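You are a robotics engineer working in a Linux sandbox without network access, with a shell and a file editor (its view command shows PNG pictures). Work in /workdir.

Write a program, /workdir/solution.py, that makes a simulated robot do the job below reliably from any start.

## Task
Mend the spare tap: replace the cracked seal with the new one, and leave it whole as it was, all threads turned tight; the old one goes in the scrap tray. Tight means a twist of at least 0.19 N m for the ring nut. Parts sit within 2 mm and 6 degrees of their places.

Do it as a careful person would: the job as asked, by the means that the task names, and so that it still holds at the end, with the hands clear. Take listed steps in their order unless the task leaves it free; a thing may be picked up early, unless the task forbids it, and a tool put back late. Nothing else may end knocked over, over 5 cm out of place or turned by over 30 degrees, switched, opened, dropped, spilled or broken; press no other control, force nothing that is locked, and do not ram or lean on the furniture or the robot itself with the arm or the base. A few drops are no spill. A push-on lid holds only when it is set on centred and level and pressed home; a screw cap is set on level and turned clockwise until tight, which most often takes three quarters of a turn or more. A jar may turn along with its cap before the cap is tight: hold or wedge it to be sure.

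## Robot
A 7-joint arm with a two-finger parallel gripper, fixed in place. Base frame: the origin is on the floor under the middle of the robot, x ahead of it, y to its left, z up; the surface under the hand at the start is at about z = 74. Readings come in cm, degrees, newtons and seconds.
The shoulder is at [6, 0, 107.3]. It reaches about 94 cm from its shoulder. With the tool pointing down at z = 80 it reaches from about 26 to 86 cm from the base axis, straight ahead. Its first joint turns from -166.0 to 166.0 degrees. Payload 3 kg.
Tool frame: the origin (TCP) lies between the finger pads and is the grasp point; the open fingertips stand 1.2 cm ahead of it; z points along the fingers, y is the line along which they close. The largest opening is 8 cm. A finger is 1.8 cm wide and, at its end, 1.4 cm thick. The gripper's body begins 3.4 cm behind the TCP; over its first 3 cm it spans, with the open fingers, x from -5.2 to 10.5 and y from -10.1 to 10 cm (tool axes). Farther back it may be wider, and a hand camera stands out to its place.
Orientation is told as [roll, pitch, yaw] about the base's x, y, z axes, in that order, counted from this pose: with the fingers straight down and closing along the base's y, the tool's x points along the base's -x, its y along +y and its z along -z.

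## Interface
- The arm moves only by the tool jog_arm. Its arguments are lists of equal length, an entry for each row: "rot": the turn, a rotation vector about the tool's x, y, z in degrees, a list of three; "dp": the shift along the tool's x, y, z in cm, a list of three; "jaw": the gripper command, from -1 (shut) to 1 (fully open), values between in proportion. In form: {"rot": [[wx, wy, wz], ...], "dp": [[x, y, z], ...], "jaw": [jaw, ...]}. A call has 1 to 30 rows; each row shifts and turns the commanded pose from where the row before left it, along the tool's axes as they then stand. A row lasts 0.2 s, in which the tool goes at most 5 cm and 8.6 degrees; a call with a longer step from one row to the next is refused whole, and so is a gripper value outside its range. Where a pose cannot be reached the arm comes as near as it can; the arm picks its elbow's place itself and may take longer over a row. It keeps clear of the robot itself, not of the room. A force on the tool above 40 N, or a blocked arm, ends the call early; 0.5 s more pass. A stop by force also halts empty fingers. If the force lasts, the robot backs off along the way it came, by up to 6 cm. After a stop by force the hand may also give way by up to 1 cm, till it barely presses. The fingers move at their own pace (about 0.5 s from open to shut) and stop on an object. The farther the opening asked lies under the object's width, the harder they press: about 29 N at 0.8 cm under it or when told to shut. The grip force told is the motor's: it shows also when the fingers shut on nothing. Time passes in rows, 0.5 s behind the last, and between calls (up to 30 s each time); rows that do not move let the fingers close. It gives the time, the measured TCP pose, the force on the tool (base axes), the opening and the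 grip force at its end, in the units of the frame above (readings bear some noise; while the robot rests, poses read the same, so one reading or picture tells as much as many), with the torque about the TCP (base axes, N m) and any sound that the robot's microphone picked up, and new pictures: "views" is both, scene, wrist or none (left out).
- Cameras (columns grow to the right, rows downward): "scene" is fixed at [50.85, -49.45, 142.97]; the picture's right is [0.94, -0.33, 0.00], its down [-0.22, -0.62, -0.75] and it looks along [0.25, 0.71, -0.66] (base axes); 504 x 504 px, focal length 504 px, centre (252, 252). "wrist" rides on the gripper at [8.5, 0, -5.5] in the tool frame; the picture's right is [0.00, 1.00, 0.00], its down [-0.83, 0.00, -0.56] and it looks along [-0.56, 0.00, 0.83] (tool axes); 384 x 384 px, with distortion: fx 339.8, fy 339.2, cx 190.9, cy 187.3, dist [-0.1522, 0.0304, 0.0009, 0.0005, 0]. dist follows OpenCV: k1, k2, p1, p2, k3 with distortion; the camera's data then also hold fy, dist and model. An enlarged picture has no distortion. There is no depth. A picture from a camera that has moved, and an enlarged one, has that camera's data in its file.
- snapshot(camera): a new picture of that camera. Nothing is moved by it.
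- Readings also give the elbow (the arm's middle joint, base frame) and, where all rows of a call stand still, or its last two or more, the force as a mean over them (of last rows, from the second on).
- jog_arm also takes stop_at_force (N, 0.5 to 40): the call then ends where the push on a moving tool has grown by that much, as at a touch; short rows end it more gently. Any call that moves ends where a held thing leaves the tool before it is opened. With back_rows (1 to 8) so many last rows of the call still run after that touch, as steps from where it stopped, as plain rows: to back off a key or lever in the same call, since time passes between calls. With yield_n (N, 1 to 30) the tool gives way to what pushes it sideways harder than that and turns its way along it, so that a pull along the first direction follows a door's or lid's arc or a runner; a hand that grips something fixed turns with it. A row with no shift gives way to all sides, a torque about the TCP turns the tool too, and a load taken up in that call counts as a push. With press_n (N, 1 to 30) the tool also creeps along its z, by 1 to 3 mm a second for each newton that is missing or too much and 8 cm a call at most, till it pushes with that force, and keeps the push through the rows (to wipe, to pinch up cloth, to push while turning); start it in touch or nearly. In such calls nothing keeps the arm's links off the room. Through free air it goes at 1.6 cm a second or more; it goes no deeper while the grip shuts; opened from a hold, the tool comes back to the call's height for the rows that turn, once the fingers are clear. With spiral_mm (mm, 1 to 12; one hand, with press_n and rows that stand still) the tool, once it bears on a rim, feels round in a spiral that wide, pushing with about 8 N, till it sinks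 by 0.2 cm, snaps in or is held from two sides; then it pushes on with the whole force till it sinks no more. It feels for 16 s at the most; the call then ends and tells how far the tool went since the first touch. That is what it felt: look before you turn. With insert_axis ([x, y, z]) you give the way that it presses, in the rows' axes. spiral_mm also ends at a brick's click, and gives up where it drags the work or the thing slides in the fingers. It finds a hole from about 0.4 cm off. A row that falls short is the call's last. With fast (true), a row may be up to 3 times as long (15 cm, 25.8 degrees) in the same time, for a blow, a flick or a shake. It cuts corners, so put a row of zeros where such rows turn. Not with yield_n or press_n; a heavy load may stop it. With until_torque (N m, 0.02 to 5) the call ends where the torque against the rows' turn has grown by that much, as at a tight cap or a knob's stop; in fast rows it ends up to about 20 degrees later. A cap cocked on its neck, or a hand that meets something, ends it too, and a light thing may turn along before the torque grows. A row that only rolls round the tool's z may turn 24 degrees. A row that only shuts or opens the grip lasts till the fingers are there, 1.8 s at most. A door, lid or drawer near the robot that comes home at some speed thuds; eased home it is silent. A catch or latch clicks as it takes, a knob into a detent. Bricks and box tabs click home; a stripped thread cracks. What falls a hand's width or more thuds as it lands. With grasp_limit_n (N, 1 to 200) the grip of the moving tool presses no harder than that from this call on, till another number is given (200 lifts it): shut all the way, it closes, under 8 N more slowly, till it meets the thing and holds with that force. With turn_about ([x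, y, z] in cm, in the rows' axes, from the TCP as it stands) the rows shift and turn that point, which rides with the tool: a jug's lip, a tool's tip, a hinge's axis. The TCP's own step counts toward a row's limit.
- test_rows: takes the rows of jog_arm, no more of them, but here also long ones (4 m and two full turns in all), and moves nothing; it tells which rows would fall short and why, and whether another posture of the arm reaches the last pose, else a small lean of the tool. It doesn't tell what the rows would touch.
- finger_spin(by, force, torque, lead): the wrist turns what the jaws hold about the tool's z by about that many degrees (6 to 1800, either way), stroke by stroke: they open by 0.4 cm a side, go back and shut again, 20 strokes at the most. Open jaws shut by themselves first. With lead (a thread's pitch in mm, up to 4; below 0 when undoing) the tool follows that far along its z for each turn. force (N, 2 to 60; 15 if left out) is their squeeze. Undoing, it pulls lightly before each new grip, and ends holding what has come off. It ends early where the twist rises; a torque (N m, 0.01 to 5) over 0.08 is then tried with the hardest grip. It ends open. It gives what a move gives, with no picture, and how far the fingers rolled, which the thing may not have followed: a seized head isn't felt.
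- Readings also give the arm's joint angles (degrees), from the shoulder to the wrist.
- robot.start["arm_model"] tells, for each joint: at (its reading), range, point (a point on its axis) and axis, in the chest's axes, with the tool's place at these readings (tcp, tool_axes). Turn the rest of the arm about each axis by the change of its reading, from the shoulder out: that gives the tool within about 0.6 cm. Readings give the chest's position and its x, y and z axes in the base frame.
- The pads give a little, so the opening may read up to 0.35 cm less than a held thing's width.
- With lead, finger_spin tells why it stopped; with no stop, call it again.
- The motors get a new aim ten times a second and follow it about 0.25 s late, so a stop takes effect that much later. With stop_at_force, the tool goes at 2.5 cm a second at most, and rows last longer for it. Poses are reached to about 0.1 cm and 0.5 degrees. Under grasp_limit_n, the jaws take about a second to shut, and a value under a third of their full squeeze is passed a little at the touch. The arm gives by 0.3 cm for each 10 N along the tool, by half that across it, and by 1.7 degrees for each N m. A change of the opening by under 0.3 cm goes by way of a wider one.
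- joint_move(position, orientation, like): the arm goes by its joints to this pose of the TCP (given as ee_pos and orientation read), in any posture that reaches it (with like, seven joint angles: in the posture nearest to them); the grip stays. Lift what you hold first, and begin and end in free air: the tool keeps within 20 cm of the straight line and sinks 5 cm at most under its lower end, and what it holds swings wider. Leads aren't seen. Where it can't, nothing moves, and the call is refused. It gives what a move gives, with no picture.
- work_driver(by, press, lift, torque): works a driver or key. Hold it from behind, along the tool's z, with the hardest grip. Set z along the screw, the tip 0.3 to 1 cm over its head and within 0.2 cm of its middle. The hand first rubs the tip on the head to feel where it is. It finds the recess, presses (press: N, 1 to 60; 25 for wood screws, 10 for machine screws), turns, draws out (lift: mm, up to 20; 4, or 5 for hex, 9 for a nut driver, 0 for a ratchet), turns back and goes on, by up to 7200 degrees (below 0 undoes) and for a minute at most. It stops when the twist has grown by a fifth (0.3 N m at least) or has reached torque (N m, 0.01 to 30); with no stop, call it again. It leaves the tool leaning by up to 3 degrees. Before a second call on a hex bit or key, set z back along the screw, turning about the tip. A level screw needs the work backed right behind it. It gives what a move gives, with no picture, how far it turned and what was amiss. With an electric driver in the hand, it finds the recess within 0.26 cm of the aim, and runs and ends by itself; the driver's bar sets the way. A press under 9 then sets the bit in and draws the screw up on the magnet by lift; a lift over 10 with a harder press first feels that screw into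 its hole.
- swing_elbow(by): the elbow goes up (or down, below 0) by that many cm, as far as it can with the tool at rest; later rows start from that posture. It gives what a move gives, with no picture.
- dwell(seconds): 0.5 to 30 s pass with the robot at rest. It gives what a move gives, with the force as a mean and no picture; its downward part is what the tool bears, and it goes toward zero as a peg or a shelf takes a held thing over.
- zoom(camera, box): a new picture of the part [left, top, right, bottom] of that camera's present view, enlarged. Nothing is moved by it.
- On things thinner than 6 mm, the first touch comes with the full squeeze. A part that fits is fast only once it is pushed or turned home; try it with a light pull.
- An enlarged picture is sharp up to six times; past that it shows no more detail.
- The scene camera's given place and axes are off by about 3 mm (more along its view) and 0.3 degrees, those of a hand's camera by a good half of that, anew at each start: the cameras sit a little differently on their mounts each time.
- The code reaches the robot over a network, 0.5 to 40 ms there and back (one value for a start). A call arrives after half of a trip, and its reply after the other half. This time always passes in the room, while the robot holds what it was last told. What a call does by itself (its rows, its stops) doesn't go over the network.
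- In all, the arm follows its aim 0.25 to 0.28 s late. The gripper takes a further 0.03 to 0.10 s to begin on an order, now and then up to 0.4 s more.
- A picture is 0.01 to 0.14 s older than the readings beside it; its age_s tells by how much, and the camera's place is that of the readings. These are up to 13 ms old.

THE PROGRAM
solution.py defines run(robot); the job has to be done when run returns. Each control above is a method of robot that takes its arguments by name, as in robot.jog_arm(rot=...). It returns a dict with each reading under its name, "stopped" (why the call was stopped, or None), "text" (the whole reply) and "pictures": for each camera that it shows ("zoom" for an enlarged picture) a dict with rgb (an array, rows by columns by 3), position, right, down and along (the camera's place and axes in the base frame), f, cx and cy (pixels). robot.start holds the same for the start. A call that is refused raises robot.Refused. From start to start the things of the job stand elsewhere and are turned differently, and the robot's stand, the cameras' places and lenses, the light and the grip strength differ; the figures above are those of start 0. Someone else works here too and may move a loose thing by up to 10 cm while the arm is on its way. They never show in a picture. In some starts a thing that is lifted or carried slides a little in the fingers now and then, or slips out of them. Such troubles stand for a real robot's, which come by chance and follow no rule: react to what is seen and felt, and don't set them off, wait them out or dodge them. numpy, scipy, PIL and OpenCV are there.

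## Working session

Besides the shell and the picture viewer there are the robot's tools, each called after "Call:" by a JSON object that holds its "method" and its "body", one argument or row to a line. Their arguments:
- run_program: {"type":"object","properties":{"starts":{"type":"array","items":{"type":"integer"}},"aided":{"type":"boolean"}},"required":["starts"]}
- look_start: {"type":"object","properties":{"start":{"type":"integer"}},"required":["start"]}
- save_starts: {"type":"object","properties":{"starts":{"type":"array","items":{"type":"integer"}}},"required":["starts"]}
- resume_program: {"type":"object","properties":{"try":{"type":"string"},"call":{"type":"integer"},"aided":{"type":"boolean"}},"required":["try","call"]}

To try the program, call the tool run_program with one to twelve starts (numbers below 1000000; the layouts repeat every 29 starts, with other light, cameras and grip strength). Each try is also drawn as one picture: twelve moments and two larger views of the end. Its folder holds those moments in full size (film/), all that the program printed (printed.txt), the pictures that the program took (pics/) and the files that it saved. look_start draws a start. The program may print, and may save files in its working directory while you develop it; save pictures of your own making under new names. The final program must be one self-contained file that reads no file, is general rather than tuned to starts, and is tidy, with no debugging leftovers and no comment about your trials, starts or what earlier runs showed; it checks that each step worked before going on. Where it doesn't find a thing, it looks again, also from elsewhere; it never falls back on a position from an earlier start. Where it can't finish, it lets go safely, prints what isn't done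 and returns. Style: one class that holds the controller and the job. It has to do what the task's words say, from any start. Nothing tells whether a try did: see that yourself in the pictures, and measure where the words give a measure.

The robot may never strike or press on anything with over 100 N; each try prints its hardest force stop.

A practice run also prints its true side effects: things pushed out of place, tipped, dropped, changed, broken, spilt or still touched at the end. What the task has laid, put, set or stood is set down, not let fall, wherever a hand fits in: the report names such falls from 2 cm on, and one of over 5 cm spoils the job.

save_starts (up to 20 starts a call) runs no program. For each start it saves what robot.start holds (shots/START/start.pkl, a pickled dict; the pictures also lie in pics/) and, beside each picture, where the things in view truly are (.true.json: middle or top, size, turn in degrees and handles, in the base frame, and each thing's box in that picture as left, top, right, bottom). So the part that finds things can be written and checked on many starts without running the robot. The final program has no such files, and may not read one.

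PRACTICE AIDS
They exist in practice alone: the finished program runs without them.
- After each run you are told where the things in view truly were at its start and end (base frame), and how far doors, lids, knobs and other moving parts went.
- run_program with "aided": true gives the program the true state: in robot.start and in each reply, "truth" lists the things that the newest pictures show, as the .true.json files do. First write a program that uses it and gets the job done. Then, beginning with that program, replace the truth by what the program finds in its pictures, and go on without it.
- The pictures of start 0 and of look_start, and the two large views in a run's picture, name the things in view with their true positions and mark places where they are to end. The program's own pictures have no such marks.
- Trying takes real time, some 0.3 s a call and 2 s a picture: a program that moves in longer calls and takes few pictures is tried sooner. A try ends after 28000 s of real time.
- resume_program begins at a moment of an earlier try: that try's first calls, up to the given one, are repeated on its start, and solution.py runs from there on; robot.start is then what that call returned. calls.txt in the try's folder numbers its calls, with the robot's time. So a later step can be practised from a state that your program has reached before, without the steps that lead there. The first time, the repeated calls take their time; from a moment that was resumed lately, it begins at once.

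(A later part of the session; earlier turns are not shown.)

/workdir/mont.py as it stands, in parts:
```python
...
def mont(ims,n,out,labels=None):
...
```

Call:
{"method": "run_program", "body": {
  "starts": [0,2,7,8,15,25],
  "aided": true
}}

```text
start 0: the program ran to its end; ended at 56 s after 55 calls; force stops 0; side effects: none; picture: runs/017_start0/film.png
truly, at the start (base frame, cm): tap body middle [76.7, 27.7, 82.2], turned -39.0 degrees; new seal middle [69.3, -14.1, 74.5], turned -44.0 degrees; tap spout middle [72.7, 22.9, 82.7], turned -39.0 degrees; glide ring middle [76.6, 27.7, 85.0], turned -39.0 degrees; cover ring middle [76.7, 27.7, 87.9], turned -39.0 degrees; tap lever middle [74.9, 25.6, 90.0], turned -39.0 degrees; ring nut middle [76.7, 27.7, 86.4], turned -39.0 degrees; cracked seal middle [76.7, 27.7, 79.0], turned -39.0 degrees; scrap top [71.7, 8.6, 74.4], turned 107.0 degrees; scrap tray middle [71.7, 8.6, 75.2], turned 107.0 degrees
truly, at the end (base frame, cm): new seal middle [69.3, -14.1, 74.5], turned -44.0 degrees; cover ring middle [76.7, 27.7, 87.9], turned -39.0 degrees; tap lever middle [74.9, 25.6, 90.0], turned -39.0 degrees; scrap top [71.7, 8.6, 74.4], turned 107.0 degrees; soap bottle middle [65.0, -29.0, 79.4], turned -90.0 degrees; pump piston middle [79.0, -35.3, 77.5], turned -90.0 degrees; scrap tray middle [71.7, 8.6, 75.2], turned 107.0 degrees; parts rack middle [76.0, -38.0, 77.0], turned -90.0 degrees; leaflet middle [103.9, 10.2, 87.3], turned -93.0 degrees
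grip [76.71 27.69 90.39] F [-0.2, 0.5, 0.3] T [0.0, 0.02, 0.0] w 3.91 22.7 
lever [([2.8, 0.1, 0.4], 4, 3.91), ([2.7, -0.0, 0.4], 4, 3.91), ([2.7, 0.0, 0.3], 4, 3.91), ([2.8, -0.0, 0.4], 4, 3.91)]
go [76.7 27.7 90. ] err [-0.03  0.04  0.38] [-0.08  0.06 -0.  ] F [0.8, -0.2, 0.3] T [-0.02, 0.02, 0.02] w 3.91 23.2 stopped in row 9: the force on the tool changed by as much a
grip [76.67 27.73 90.38] F [-0.1, -0.1, 0.0] T [-0.02, 0.0, 0.04] w 8.01 0.0

start 2: the program ran to its end; ended at 54 s after 55 calls; force stops 0; side effects: none; picture: runs/017_start2/film.png
truly, at the start (base frame, cm): tap body middle [74.7, 8.5, 82.2], turned -93.0 degrees; new seal middle [61.6, -10.3, 74.5], turned 31.0 degrees; tap spout middle [68.5, 8.8, 82.7], turned -93.0 degrees; glide ring middle [74.7, 8.5, 85.0], turned -93.0 degrees; cover ring middle [74.7, 8.5, 87.9], turned -93.0 degrees; tap lever middle [72.0, 8.6, 90.0], turned -93.0 degrees; ring nut middle [74.7, 8.5, 86.4], turned -93.0 degrees; cracked seal middle [74.7, 8.5, 79.0], turned -93.0 degrees; scrap top [74.4, -12.0, 74.4], turned 107.0 degrees; pump collar middle [56.0, -47.0, 75.4], turned -90.0 degrees; soap bottle middle [65.0, -44.0, 79.4], turned -90.0 degrees; pump head middle [56.1, -56.5, 75.1], turned -90.0 degrees
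truly, at the end (base frame, cm): tap body middle [74.7, 8.5, 82.2], turned -93.0 degrees; new seal middle [61.6, -10.3, 74.5], turned 31.0 degrees; tap spout middle [68.5, 8.8, 82.7], turned -93.0 degrees; glide ring middle [74.7, 8.5, 85.0], turned -93.0 degrees; cover ring middle [74.7, 8.5, 87.9], turned -93.0 degrees; tap lever middle [72.0, 8.6, 90.0], turned -93.0 degrees; ring nut middle [74.7, 8.5, 86.4], turned -93.0 degrees; cracked seal middle [74.7, 8.5, 79.0], turned -93.0 degrees; scrap top [74.4, -12.0, 74.4], turned 107.0 degrees; scrap tray middle [74.4, -12.0, 75.2], turned 107.0 degrees; leaflet middle [97.0, -1.1, 87.3], turned -95.0 degrees
grip [74.71  8.5  90.32] F [-0.2, 1.0, 0.2] T [0.04, -0.02, 0.01] w 3.93 23.7 
lever [([2.7, -0.0, 0.2], 3, 3.93), ([2.7, -0.0, 0.2], 3, 3.93), ([2.7, 0.1, 0.2], 3, 3.93), ([2.8, -0.0, 0.3], 3, 3.93)]
go [74.7  8.5 90. ] err [-0.03 -0.03  0.34] [0.01 0.1  0.  ] F [0.3, -0.3, 0.4] T [-0.01, 0.01, 0.0] w 3.93 22.7 stopped in row 9: the force on the tool changed by as much a
grip [74.58  8.5  90.32] F [-0.2, 0.2, 0.0] T [0.01, 0.02, 0.0] w 7.98 0.0

start 7: the program ran to its end; ended at 56 s after 55 calls; force stops 0; side effects: none; picture: runs/017_start7/film.png
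truly, at the start (base frame, cm): tap body middle [9.0, 69.9, 82.2], turned -100.0 degrees; new seal middle [14.8, 49.7, 74.5], turned 22.0 degrees; tap spout middle [2.9, 71.0, 82.7], turned -100.0 degrees; glide ring middle [8.9, 70.0, 85.0], turned -100.0 degrees; cover ring middle [9.0, 69.9, 87.9], turned -100.0 degrees; tap lever middle [6.3, 70.4, 90.0], turned -100.0 degrees; ring nut middle [9.0, 69.9, 86.4], turned -100.0 degrees; cracked seal middle [9.0, 69.9, 79.0], turned -100.0 degrees; scrap top [28.8, 61.8, 74.4], turned -57.0 degrees
truly, at the end (base frame, cm): tap body middle [9.0, 69.9, 82.2], turned -100.0 degrees; new seal middle [14.8, 49.7, 74.5], turned 22.0 degrees; tap spout middle [2.9, 71.0, 82.7], turned -100.0 degrees; glide ring middle [8.9, 69.9, 85.0], turned -100.0 degrees; cover ring middle [9.0, 69.9, 87.9], turned -100.0 degrees; tap lever middle [6.3, 70.4, 90.0], turned -100.0 degrees; cracked seal middle [9.0, 69.9, 79.0], turned -100.0 degrees; scrap top [28.8, 61.8, 74.4], turned -57.0 degrees; scrap tray middle [28.8, 61.8, 75.2], turned -57.0 degrees
refused it found no way there; nothing moved
grip [ 8.97 69.88 90.45] F [2.3, 1.7, -0.3] T [0.02, -0.01, 0.0] w 3.95 22.0 
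lever [([2.7, 0.1, 0.4], 3, 3.95), ([2.8, 0.0, 0.3], 3, 3.95), ([2.7, -0.0, 0.4], 3, 3.95), ([2.8, 0.0, 0.4], 3, 3.95)]
go [ 9.  69.9 90. ] err [-0.01 -0.01  0.43] [-0.1   0.02 -0.2 ] F [0.5, -0.1, 0.4] T [-0.02, 0.03, 0.03] w 3.95 21.9 stopped in row 9: the force on the tool changed by as much a
grip [ 8.99 69.89 90.43] F [-0.1, -0.2, -0.9] T [0.0, 0.0, -0.03] w 7.93 0.1

start 8: the program ran to its end; ended at 52 s after 52 calls; force stops 0; side effects: none; picture: runs/017_start8/film.png
truly, at the start (base frame, cm): tap body middle [52.7, 45.8, 82.2], turned -101.0 degrees; new seal middle [41.5, 25.6, 74.5], turned 12.0 degrees; tap spout middle [46.7, 47.0, 82.7], turned -101.0 degrees; glide ring middle [52.7, 45.8, 85.0], turned -101.0 degrees; cover ring middle [52.7, 45.8, 87.9], turned -101.0 degrees; tap lever middle [50.0, 46.4, 90.0], turned -101.0 degrees; ring nut middle [52.7, 45.8, 86.4], turned -101.0 degrees; cracked seal middle [52.7, 45.8, 79.0], turned -101.0 degrees; scrap top [56.9, 18.1, 74.4], turned -93.0 degrees; scrap tray middle [56.9, 18.1, 75.2], turned -93.0 degrees
truly, at the end (base frame, cm): tap body middle [52.7, 45.8, 82.2], turned -101.0 degrees; new seal middle [41.5, 25.6, 74.5], turned 12.0 degrees; tap spout middle [46.7, 47.0, 82.7], turned -101.0 degrees; cover ring middle [52.7, 45.8, 87.9], turned -101.0 degrees; tap lever middle [50.0, 46.4, 90.0], turned -101.0 degrees; cracked seal middle [52.7, 45.8, 79.0], turned -101.0 degrees; scrap top [56.9, 18.1, 74.4], turned -93.0 degrees; scrap tray middle [56.9, 18.1, 75.2], turned -93.0 degrees; soap bottle middle [45.0, -4.0, 79.4], turned -90.0 degrees; pump collar middle [36.0, -7.0, 75.4], turned -90.0 degrees; leaflet middle [79.1, 44.1, 87.3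], turned -105.0 degrees; neck seal middle [44.0, -15.0, 74.4], turned -90.0 degrees; sponge fin middle [52.2, -15.5, 79.9], turned -90.0 degrees; parts rack middle [56.0, -13.0, 77.0], turned -90.0 degrees; pump head middle [36.1, -16.5, 75.1], turned -90.0 degrees
grip [52.74 45.78 90.38] F [0.9, 0.9, 0.4] T [-0.01, 0.0, -0.01] w 3.94 26.0 
lever [([2.8, -0.0, 0.3], 3, 3.94), ([2.7, -0.0, 0.3], 3, 3.94), ([2.7, -0.0, 0.3], 3, 3.94), ([2.7, -0.0, 0.4], 3, 3.94)]
go [52.7 45.8 90. ] err [0.05 0.04 1.63] [-0.02 -0.1  -0.2 ] F [-0.1, -0.1, -0.4] T [0.0, -0.02, -0.02] w 3.94 25.6 stopped in row 5: the force on the tool changed by as much a
grip [52.76 45.85 91.67] F [-0.9, -0.2, -0.5] T [0.0, 0.02, 0.01] w 7.98 0.1

start 15: the program ran to its end; ended at 71 s after 64 calls; force stops 0; side effects: mt seal is still touched; picture: runs/017_start15/film.png
truly, at the start (base frame, cm): tap body middle [56.5, 54.7, 82.2], turned -56.0 degrees; new seal middle [52.5, 30.8, 74.5], turned 141.0 degrees; tap spout middle [51.3, 51.2, 82.7], turned -56.0 degrees; glide ring middle [56.4, 54.6, 85.0], turned -56.0 degrees; cover ring middle [56.5, 54.7, 87.9], turned -56.0 degrees; tap lever middle [54.2, 53.1, 90.0], turned -56.0 degrees; ring nut middle [56.5, 54.7, 86.4], turned -56.0 degrees; cracked seal middle [56.5, 54.7, 79.0], turned -56.0 degrees; scrap top [64.7, 36.2, 74.4], turned -89.0 degrees; sponge fin middle [57.2, -0.5, 79.9], turned -90.0 degrees; pump head middle [41.1, -1.5, 75.1], turned -90.0 degrees; soap bottle middle [50.0, 11.0, 79.4], turned -90.0 degrees; pump barrel middle [64.0, -0.5, 81.4], turned -90.0 degrees; pump collar middle [41.0, 8.0, 75.4], turned -90.0 degrees; neck seal middle [49.0, 0.0, 74.4], turned -90.0 degrees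; pump spring middle [58.0, 4.7, 76.7], turned -90.0 degrees
truly, at the end (base frame, cm): tap body middle [56.5, 54.7, 82.2], turned -56.0 degrees; new seal middle [52.4, 30.7, 94.1], turned 140.0 degrees; tap spout middle [51.3, 51.2, 82.7], turned -56.0 degrees; glide ring middle [56.4, 54.7, 85.0], turned -56.0 degrees; cover ring middle [56.5, 54.7, 87.9], turned -56.0 degrees; tap lever middle [54.2, 53.1, 90.0], turned -56.0 degrees; ring nut middle [56.5, 54.7, 86.4], turned -56.0 degrees; cracked seal middle [56.5, 54.7, 79.0], turned -56.0 degrees; scrap top [64.7, 36.2, 74.4], turned -89.0 degrees; scrap tray middle [64.7, 36.2, 75.2], turned -89.0 degrees; soap bottle middle [50.0, 11.0, 79.4], turned -90.0 degrees; pump collar middle [41.0, 8.0, 75.4], turned -90.0 degrees; pump piston middle [64.0, 4.7, 77.5], turned -90.0 degrees; sponge fin middle [57.2, -0.5, 79.9], turned -90.0 degrees; pump barrel middle [64.0, -0.5, 81.4], turned -90.0 degrees; parts rack middle [61.0, 2.0, 77.0], turned -90.0 degrees
grip [56.61 54.71 90.36] F [0.5, 0.6, 1.1] T [0.0, -0.01, 0.0] w 3.91 24.7 
lever [([2.9, 0.0, 0.2], 3, 3.91), ([2.9, -0.1, 0.3], 3, 3.91), ([2.9, -0.0, 0.3], 3, 3.91), ([3.0, -0.0, 0.3], 3, 3.91)]
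go [56.5 54.7 90. ] err [-0.01  0.02  1.63] [-0.14  0.03 -0.  ] F [0.6, -0.1, -1.3] T [0.02, 0.01, -0.02] w 3.91 25.0 stopped in row 6: the force on the tool changed by as much a
grip [56.41 54.62 91.64] F [-0.7, 1.3, -0.2] T [-0.01, 0.02, 0.0] w 8.01 0.0 
grip [52.51 30.77 75.37] F [0.0, 1.0, -0.3] T [0.0, 0.01, 0.03] w 5.03 9.1 
seal [([0.0, -0.1, 0.9], 0, 5.03), ([0.1, 0.0, 0.7], 0, 5.03), ([0.1, -0.0, 0.8], 0, 5.03), ([0.1, -0.0, 0.9], 0, 5.03)]

start 25: the program ran to its end; ended at 78 s after 65 calls; force stops 0; side effects: mt seal is still touched; picture: runs/017_start25/film.png
truly, at the start (base frame, cm): tap body middle [79.6, 28.3, 82.2], turned -100.0 degrees; new seal middle [65.2, -1.9, 74.5], turned -138.0 degrees; tap spout middle [73.5, 29.4, 82.7], turned -100.0 degrees; glide ring middle [79.5, 28.3, 85.0], turned -100.0 degrees; cover ring middle [79.6, 28.3, 87.9], turned -100.0 degrees; tap lever middle [76.8, 28.8, 90.0], turned -100.0 degrees; ring nut middle [79.6, 28.3, 86.4], turned -100.0 degrees; cracked seal middle [79.6, 28.3, 79.0], turned -100.0 degrees; scrap top [56.8, 18.6, 74.4], turned -177.0 degrees
truly, at the end (base frame, cm): tap body middle [79.6, 28.3, 82.2], turned -100.0 degrees; new seal middle [65.2, -1.9, 94.1], turned -142.0 degrees; tap spout middle [73.5, 29.4, 82.7], turned -100.0 degrees; glide ring middle [79.5, 28.3, 85.0], turned -100.0 degrees; cover ring middle [79.6, 28.3, 87.9], turned -100.0 degrees; tap lever middle [76.8, 28.8, 90.0], turned -100.0 degrees; ring nut middle [79.6, 28.3, 86.4], turned -100.0 degrees; scrap top [56.8, 18.6, 74.4], turned -177.0 degrees; soap bottle middle [65.0, -24.0, 79.4], turned -90.0 degrees; scrap tray middle [56.8, 18.6, 75.2], turned -177.0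 degrees; pump collar middle [56.0, -27.0, 75.4], turned -90.0 degrees; pump spring middle [73.0, -30.3, 76.7], turned -90.0 degrees; sponge fin middle [72.2, -35.5, 79.9], turned -90.0 degrees; parts rack middle [76.0, -33.0, 77.0], turned -90.0 degrees; leaflet middle [101.5, 20.2, 87.3], turned -97.0 degrees
grip [79.52 28.3  90.38] F [0.5, 1.3, 0.2] T [0.0, -0.01, 0.0] w 3.94 22.4 
lever [([2.8, 0.0, 0.3], 3, 3.94), ([2.7, 0.0, 0.3], 3, 3.94), ([2.7, 0.1, 0.3], 3, 3.94), ([2.7, 0.0, 0.4], 3, 3.94)]
go [79.6 28.3 90. ] err [-0.1   0.05  0.39] [ 0.   0.  -0.1] F [-0.6, -1.3, 0.0] T [0.0, -0.01, 0.01] w 3.94 22.8 stopped in row 9: the force on the tool changed by as much a
grip [79.5  28.35 90.39] F [-0.5, 0.1, 0.7] T [-0.02, 0.0, 0.0] w 7.97 0.0 
grip [65.22 -1.9  75.44] F [0.7, -0.3, -0.2] T [0.01, -0.01, 0.01] w 5.04 12.2 
seal [([0.0, -0.0, 0.9], 0, 5.04), ([-0.0, -0.0, 0.9], 0, 5.04), ([-0.0, 0.0, 0.9], 0, 5.04), ([0.0, -0.0, 0.9], 0, 5.04)]
```

```bash
cd /workdir; ls runs | tail -6
```

```text
017_start0
017_start15
017_start2
017_start25
017_start7
017_start8
```

```bash
cd /workdir && ls && cat base.py && cat kin.py && cat mk.sh m.py lay.py
```

```text
base.py
kin.py
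lay.py
m.py
mk.sh
mont.py
pics
runs
shots
solution.py
start0
t1.py
t2.py
tmp
import numpy as np, cv2, pickle
from PIL import Image
from scipy.spatial.transform import Rotation as Rot
np.set_printoptions(precision=2,suppress=True,linewidth=160)
R0=np.diag([-1.,1.,-1.])
UP=np.array([0,0,1.])
def rz(a): return Rot.from_euler('z',a,degrees=True).as_matrix()
def hand(az,tilt=0):
    """tool pointing down, leaned by tilt so that it points along azimuth az; camera on the -az side for tilt 0"""
    return rz(az)@Rot.from_euler('y',-tilt,degrees=True).as_matrix()@R0
def project(pic,P):
    d=np.atleast_2d(P)-pic['position']
    x=d@pic['right']/(d@pic['along']);y=d@pic['down']/(d@pic['along'])
    if 'dist' in pic:
        k1,k2,p1,p2,k3=pic['dist'];r2=x*x+y*y;g=1+k1*r2+k2*r2**2+k3*r2**3
        x,y=x*g+2*p1*x*y+p2*(r2+2*x*x),y*g+p1*(r2+2*y*y)+2*p2*x*y
    return np.c_[pic['f']*x+pic['cx'],pic.get('fy',pic['f'])*y+pic['cy']]
class Dev:
    v=True
    def sync(s,o):
        s.take(o);s.cp=s.p.copy();s.cR=s.R.copy();return o
    def __init__(s,robot):
        s.r=robot;s.jaw=1.0 if robot.start['width']>7.9 or robot.start['grasp_force']<2 else -1;s.take(robot.start);s.pics={};s.cp=s.p.copy();s.cR=s.R.copy()
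        s.pics.update(robot.start.get('pictures',{}));s.truth={}
        s.tr(robot.start)
    def tr(s,o):
        t=o.get('truth')
        if t is None: return
        if isinstance(t,dict): t=t.get('things',t)
        for x in t: s.truth[x['name']]=x
    def take(s,o):
        s.o=o
        s.p=np.array(o['ee_pos'],float);s.R=Rot.from_euler('xyz',o['orientation'],degrees=True).as_matrix()@R0
        return o
    def rows(s,p,R,step=4.5,turn=8,jaw=None,p0=None,Ra=None):
        p0=s.p if p0 is None else p0;Ra=s.R if Ra is None else Ra
        rv=Rot.from_matrix(Ra.T@R).as_rotvec(degrees=True);d=np.array(p)-p0
        n=max(1,int(np.ceil(max(np.linalg.norm(d)/step,np.linalg.norm(rv)/turn))))
        rot=[];dp=[];Rc=Ra
        for i in range(n):
            rot.append((rv/n).tolist());dp.append((Rc.T@d/n).tolist());Rc=Rc@Rot.from_rotvec(rv/n,degrees=True).as_matrix()
        return rot,dp
    def go(s,p,R=None,step=4.5,turn=8,jaw=None,**k):
        if jaw is not None: s.jaw=jaw
        R=s.cR if R is None else R
        rot,dp=s.rows(p,R,step,turn,p0=s.cp,Ra=s.cR);p0=s.cp
        for i in range(0,len(rot),30):
            o=s.take(s.r.jog_arm(rot=rot[i:i+30],dp=dp[i:i+30],jaw=[s.jaw]*len(rot[i:i+30]),**k))
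            if o['stopped']: break
        e=Rot.from_matrix(R@s.R.T).as_rotvec(degrees=True)
        s.cp=np.array(p,float);s.cR=R
        if o['stopped'] or 'press_n' in k or 'yield_n' in k: s.cp=s.p.copy();s.cR=s.R.copy()
        if s.v or o['stopped']: print('go',np.array(p),'err',s.p-p,e,'F',o['contact_force'],'T',o['torque'],'w',o['width'],o['grasp_force'],(o['stopped'] or '')[:60])
        return o
    def at(s,p,R=None,**k):
        R=s.cR if R is None else R;v=s.v;s.v=False;p=np.array(p,float)
        o=s.go(p,R,**k);log=[]
        for i in range(4):
            e=np.abs(s.p-p).max();a=Rot.from_matrix(R@s.R.T).magnitude()*57.3;log.append((round(e,2),round(a,1)))
            if o['stopped'] or (e<0.035 and a<0.35): break
            s.cp=s.p.copy();s.cR=s.R.copy() if a>=0.35 else R;o=s.go(p,R)
        s.v=v
        if v: print('at',p,[(float(a),float(b)) for a,b in log],o['joint angles'],o['contact_force'])
        return o
    def grip(s,jaw,n=1,**k):
        s.jaw=jaw
        o=s.take(s.r.jog_arm(rot=[[0,0,0]]*n,dp=[[0,0,0]]*n,jaw=[jaw]*n,**k))
        print('grip',s.p,'F',o['contact_force'],'T',o['torque'],'w',o['width'],o['grasp_force'],o['stopped'] or '')
        return o
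    def snap(s,cam,name=None):
        o=s.r.snapshot(camera=cam);p=o['pictures'][cam];s.pics[cam]=p;s.tr(o)
        if name: s.save(name,p)
        return p
    def save(s,name,p):
        Image.fromarray(p['rgb']).save(name+'.png');pickle.dump(dict(p,tcp=s.p,R=s.R),open(name+'.pkl','wb'))
    def zoom(s,cam,P,rad,name=None):
        if cam=='wrist' : s.snap(cam)
        pic=s.pics[cam];c=project(pic,P)[0];h=rad*pic['f']/((np.array(P)-pic['position'])@pic['along'])
        N=pic['rgb'].shape[0];h=min(h,N/2);c=np.clip(c,h,N-h)
        o=s.r.zoom(camera=cam,box=[int(c[0]-h),int(c[1]-h),int(c[0]-h)+int(2*h),int(c[1]-h)+int(2*h)]);p=o['pictures']['zoom'];s.tr(o)
        if name: s.save(name,p)
        return p
    def show(s,*names):
        for n in names:
            x=s.truth.get(n)
            if x: print('  ',n,x.get('centre'),x['yaw'],'tilt',x.get('tilt'),x.get('foot_top_z'))
    def jm(s,p,R):
        q=s.K.best(np.array(p),R)
        if q is None: print('no ik',p);return None
        t=s.o['time_s']
        try: o=s.sync(s.r.joint_move(position=np.array(p).tolist(),orientation=Rot.from_matrix(R@R0).as_euler('xyz',degrees=True).tolist(),like=np.degrees(q).tolist()))
        except s.r.Refused as e: print('refused',e);return None
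        if s.v: print('jm',np.array(p),s.p-p,np.degrees(q).round(),o['joint angles'],round(o['time_s']-t,1),o['stopped'])
        s.cp=np.array(p,float);s.cR=R
        return o
import numpy as np
from scipy.spatial.transform import Rotation as Rot
def axrot(a,q):
    K=np.array([[0,-a[2],a[1]],[a[2],0,-a[0]],[-a[1],a[0],0]])
    return np.eye(3)+np.sin(q)*K+(1-np.cos(q))*K@K
class Kin:
    def __init__(s,st):
        m=st['arm_model'];s.at=np.radians(m['at']);s.lim=np.radians(m['range']);c=np.array(st['chest position'])
        s.pt=np.array(m['point'])+c;s.ax=np.array(m['axis']);s.ax/=np.linalg.norm(s.ax,axis=1)[:,None]
        s.tcp=np.array(m['tcp'])+c;s.R=Rot.from_matrix(np.array(m['tool_axes']).T).as_matrix()
    def fk(s,q):
        R=np.eye(3);t=np.zeros(3);P=[];A=[]
        for i in range(7):
            P.append(R@s.pt[i]+t);A.append(R@s.ax[i])
            r=axrot(s.ax[i],q[i]-s.at[i]);t=t+R@(s.pt[i]-r@s.pt[i]);R=R@r
        return R@s.tcp+t,R@s.R,np.array(P),np.array(A)
    def ik(s,p,R,q0,n=60):
        q=np.array(q0,float);mid=s.lim.mean(1);half=(s.lim[:,1]-s.lim[:,0])/2
        for i in range(n):
            t,Rt,P,A=s.fk(q);e=np.r_[(p-t)/30,Rot.from_matrix(R@Rt.T).as_rotvec()]
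            if i>=25 and np.abs(e).max()<1e-3: return q
            J=np.r_[np.cross(A,t-P).T/30,A.T];Ji=J.T@np.linalg.inv(J@J.T+1e-3*np.eye(6))
            g=-0.4*((q-mid)/half)**7;g[2]-=0.15*q[2]
            dq=Ji@e+(i<25)*(g-Ji@J@g);dq*=min(1,0.4/np.abs(dq).max())
            q=np.clip(q+dq,s.lim[:,0],s.lim[:,1])
        return None
    def best(s,p,R):
        az=np.degrees(np.arctan2(p[1],p[0]-6));out=[]
        mid=s.lim.mean(1);half=(s.lim[:,1]-s.lim[:,0])/2
        for q5,q7 in ((0,-150),(0,-45),(0,60),(-100,-40),(100,30)):
            q=s.ik(p,R,np.radians([az,25,0,105,q5,55,q7]))
            if q is not None: out.append((np.sum(((q-mid)/half)**8)+0.2*q[2]**2,q))
        return min(out,key=lambda x:x[0])[1] if out else None
import numpy as np
from scipy.spatial.transform import Rotation as Rot
def axrot(a,q):
    K=np.array([[0,-a[2],a[1]],[a[2],0,-a[0]],[-a[1],a[0],0]])
    return np.eye(3)+np.sin(q)*K+(1-np.cos(q))*K@K
class Kin:
    def __init__(s,st):
        m=st['arm_model'];s.at=np.radians(m['at']);s.lim=np.radians(m['range']);c=np.array(st['chest position'])
        s.pt=np.array(m['point'])+c;s.ax=np.array(m['axis']);s.ax/=np.linalg.norm(s.ax,axis=1)[:,None]
        s.tcp=np.array(m['tcp'])+c;s.R=Rot.from_matrix(np.array(m['tool_axes']).T).as_matrix()
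    def fk(s,q):
        R=np.eye(3);t=np.zeros(3);P=[];A=[]
        for i in range(7):
            P.append(R@s.pt[i]+t);A.append(R@s.ax[i])
            r=axrot(s.ax[i],q[i]-s.at[i]);t=t+R@(s.pt[i]-r@s.pt[i]);R=R@r
        return R@s.tcp+t,R@s.R,np.array(P),np.array(A)
    def ik(s,p,R,q0,n=60):
        q=np.array(q0,float);mid=s.lim.mean(1);half=(s.lim[:,1]-s.lim[:,0])/2
        for i in range(n):
            t,Rt,P,A=s.fk(q);e=np.r_[(p-t)/30,Rot.from_matrix(R@Rt.T).as_rotvec()]
            if i>=25 and np.abs(e).max()<1e-3: return q
            J=np.r_[np.cross(A,t-P).T/30,A.T];Ji=J.T@np.linalg.inv(J@J.T+1e-3*np.eye(6))
            g=-0.4*((q-mid)/half)**7;g[2]-=0.15*q[2]
            dq=Ji@e+(i<25)*(g-Ji@J@g);dq*=min(1,0.4/np.abs(dq).max())
            q=np.clip(q+dq,s.lim[:,0],s.lim[:,1])
        return None
    def best(s,p,R):
        az=np.degrees(np.arctan2(p[1],p[0]-6));out=[]
        mid=s.lim.mean(1);half=(s.lim[:,1]-s.lim[:,0])/2
        for q5,q7 in ((0,-150),(0,-45),(0,60),(-100,-40),(100,30)):
            q=s.ik(p,R,np.radians([az,25,0,105,q5,55,q7]))
            if q is not None: out.append((np.sum(((q-mid)/half)**8)+0.2*q[2]**2,q))
        return min(out,key=lambda x:x[0])[1] if out else None
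#!/bin/bash
cat base.py - > solution.py
import sys,glob,os
from mont import *
d=sorted(glob.glob('runs/*'))[-1]
a=sys.argv[1:]
if a[0].startswith('runs/'): d=a.pop(0)
n=int(a[0]);names=a[1:]
fs=[]
for x in names: fs+=sorted(glob.glob(d+'/'+x+'.png'))
mont([np.array(Image.open(f).convert('RGB')) for f in fs],n,'tmp/a.png',[os.path.basename(f) for f in fs])
import json,pickle,numpy as np
def truth(s):
    T={}
    for c in ('scene','wrist'):
        for x in json.load(open(f'shots/{s}/pics/000_{c}.true.json'))['things']: T[x['name']]=x
    return T
def start(s): return pickle.load(open(f'shots/{s}/start.pkl','rb'))
if __name__=='__main__':
  for s in range(29):
    T=truth(s);t=T['tap body'];c=np.array(t['centre'][:2]);az=np.degrees(np.arctan2(c[1],c[0]))
    w=lambda a:(a+180)%360-180
    f=lambda n:(np.round(np.array(T[n].get('centre',T[n].get('top'))[:2])-c).tolist(),T[n]['yaw']) if n in T else None
    print(s,c,'r%.0f az%.0f spout rel %.0f'%(np.hypot(*c),az,w(t['yaw']-90-az-180)),'seal',f('new seal')[0],'tray',f('scrap')[0],'leaf',f('leaflet'),T.get('leaflet',{}).get('size'),'soap',f('soap bottle'),start(s)['chest position'][2],t['foot_top_z'][0])
```

```bash
cd /workdir && sed -n '/^def run/,$p' solution.py; ls runs/017_start0 runs/017_start0/pics; nproc; free -g; python3 -c "import cv2,scipy,numpy;print(cv2.__version__,scipy.__version__,numpy.__version__)"
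```

```text
def run(robot):
    s=Dev(robot);s.K=Kin(robot.start);s.v=False
    t=s.truth['tap body'];A=np.array(t['centre'][:2]+[0]);ph=t['yaw']-90;Z=lambda z:A+UP*z
    rad=np.degrees(np.arctan2(A[1],A[0]-6));S=np.array([6,0,0.])
    first={k:np.array(v.get('centre',v.get('top'))) for k,v in s.truth.items()}
    def moved(tag,skip=()):
        for k,v in s.truth.items():
            c=np.array(v.get('centre',v.get('top')))
            if k in first and k not in skip and np.abs(c-first[k]).max()>0.5: print('MOVED',tag,k,c-first[k],'t',s.o['time_s']);first[k]=c
    s.go(np.r_[s.p[:2],max(s.p[2],112)])
    for i,(da,dy) in enumerate(((-32,-28),(-5,-3),(25,22))):
        s.jm(S+rz(rad+da)[:,0]*40+UP*124,hand(rad+dy));s.snap('wrist','v%d'%i);moved('survey')
    s.snap('scene','v3');moved('survey')
    json.dump(s.truth,open('truth.json','w'))
    CAM=np.array([8.5,0,-5.5]);AL=np.array([-.5627,0,.8266])
    for i,(dy,tl,d) in enumerate(((0,10,26),(-60,10,15),(100,-20,15),(170,0,15),(40,0,22),(20,25,15))):
        R=hand(rad+dy,tl);p=Z(91.6)-R@(CAM+d*AL)
        o=s.jm(p,R) if i==0 else (s.go(p,R) if s.K.best(p,R) is not None else None)
        if o is None: print('skip',i);continue
        s.zoom('wrist',Z(91.6),2.6,'c%d'%i);s.save('f%d'%i,s.pics['wrist']);moved('cal')
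    def rel(n):
        s.snap('wrist');x=s.truth[n];return (s.R.T@(np.array(x['centre'])-s.p)).round(1).tolist(),x['tilt'],s.o['width']
    R=hand(ph+180)
    s.jm(Z(98),R);s.snap('wrist');moved('lever');s.at(Z(90.4),R,step=2);s.grip(-1,grasp_limit_n=25);log=[rel('tap lever')]
    b=-rz(rad)[:,0]
    for p in (Z(95),Z(95)+20*b,Z(95)):
        o=s.go(p,step=2);log.append(rel('tap lever'))
    print('lever',log)
    if s.o['width']>3: s.at(Z(92.6));s.go(Z(90),step=.3,stop_at_force=5)
    s.grip(1);s.go(Z(100));s.snap('scene');moved('after lever',('tap lever',))
    N=np.array(s.truth['new seal']['centre'][:2]+[0]);R=hand(np.degrees(np.arctan2(N[1],N[0]-6)))
    s.jm(N+UP*100,R);s.snap('wrist','n0');moved('over seal');s.go(N+UP*90);s.snap('wrist','n1');moved('over seal 90')
    if np.hypot(*(N-A)[:2])>24 and np.hypot(*(N-A)[:2])<38:
        N=np.array(s.truth['new seal']['centre'][:2]+[0]);s.go(N+UP*90)
        s.go(N+UP*75.4,step=2,stop_at_force=15);s.grip(-1,grasp_limit_n=12);log=[rel('new seal')]
        for p in (N+UP*95,Z(100),N+UP*95):
            o=s.go(p,step=2);log.append(rel('new seal'))
        print('seal',log)
    s.snap('scene');moved('end',('tap lever','new seal'))
runs/017_start0:
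c0.pkl
c0.png
c1.pkl
c1.png
c2.pkl
c2.png
c3.pkl
c3.png
c4.pkl
c4.png
c5.pkl
c5.png
calls.txt
f0.pkl
f0.png
f1.pkl
f1.png
f2.pkl
f2.png
f3.pkl
f3.png
f4.pkl
f4.png
f5.pkl
f5.png
film
film.png
n0.pkl
n0.png
n1.pkl
n1.png
pics
printed.txt
solution.py
truth.json
v0.pkl
v0.png
v1.pkl
v1.png
v2.pkl
v2.png
v3.pkl
v3.png

runs/017_start0/pics:
000_scene.json
000_scene.png
000_wrist.json
000_wrist.png
003_wrist.json
003_wrist.png
005_wrist.json
005_wrist.png
008_wrist.json
008_wrist.png
009_scene.json
009_scene.png
011_wrist.json
011_wrist.png
012_zoom.json
012_zoom.png
015_wrist.json
015_wrist.png
016_zoom.json
016_zoom.png
019_wrist.json
019_wrist.png
020_zoom.json
020_zoom.png
022_wrist.json
022_wrist.png
023_zoom.json
023_zoom.png
026_wrist.json
026_wrist.png
027_zoom.json
027_zoom.png
029_wrist.json
029_wrist.png
030_zoom.json
030_zoom.png
032_wrist.json
032_wrist.png
040_wrist.json
040_wrist.png
043_wrist.json
043_wrist.png
045_wrist.json
045_wrist.png
048_wrist.json
048_wrist.png
058_scene.json
058_scene.png
060_wrist.json
060_wrist.png
062_wrist.json
062_wrist.png
063_scene.json
063_scene.png
2
               total        used        free      shared  buff/cache   available
Mem:               3           0           3           0           0           3
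Swap:              0           0           0
4.12.0 1.16.1 2.3.5
```

```bash
cd /workdir && cat mont.py; python3 - <<E
from mont import *
import numpy as np
from PIL import Image
ims=[];names=[]
for s in (0,2,7):
    for v in ('v0','v1','v2','v3'):
        ims.append(np.array(Image.open(f'runs/017_start{s}/{v}.png').convert('RGB')));names.append(f'{s} {v}')
mont(ims,4,'tmp/a.png',names)
ims=[];names=[]
for s in (8,15,25):
    for v in ('v0','v1','v2','v3'):
        ims.append(np.array(Image.open(f'runs/017_start{s}/{v}.png').convert('RGB')));names.append(f'{s} {v}')
mont(ims,4,'tmp/b.png',names)
E
```

```text
import pickle,sys,json,numpy as np
from PIL import Image, ImageDraw
def mont(ims,n,out,labels=None):
    w=max(i.shape[1] for i in ims);h=max(i.shape[0] for i in ims)
    r=(len(ims)+n-1)//n
    M=Image.new('RGB',(w*n,h*r))
    d=ImageDraw.Draw(M)
    for k,i in enumerate(ims):
        M.paste(Image.fromarray(i),((k%n)*w,(k//n)*h))
        d.text(((k%n)*w+3,(k//n)*h+3),str(labels[k] if labels else k),fill=(255,255,0))
    M.save(out)
if __name__=='__main__':
    S=[pickle.load(open(f'shots/{s}/start.pkl','rb')) for s in range(20)]
    mont([s['pictures']['scene']['rgb'] for s in S[:9]],3,'tmp/sc0.png')
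    mont([s['pictures']['scene']['rgb'] for s in S[9:18]],3,'tmp/sc1.png',list(range(9,18)))
    mont([s['pictures']['wrist']['rgb'] for s in S],5,'tmp/wr0.png')
    for s in range(20):
        t=json.load(open(f'shots/{s}/pics/000_scene.true.json'))['things']
        print(s,S[s]['ee_pos'],S[s]['orientation'],S[s]['pictures']['scene']['position'])
        for x in t: print('   ',x['name'],x.get('centre',x.get('top')),x['size'],x['yaw'],x.get('foot_top_z'))
```

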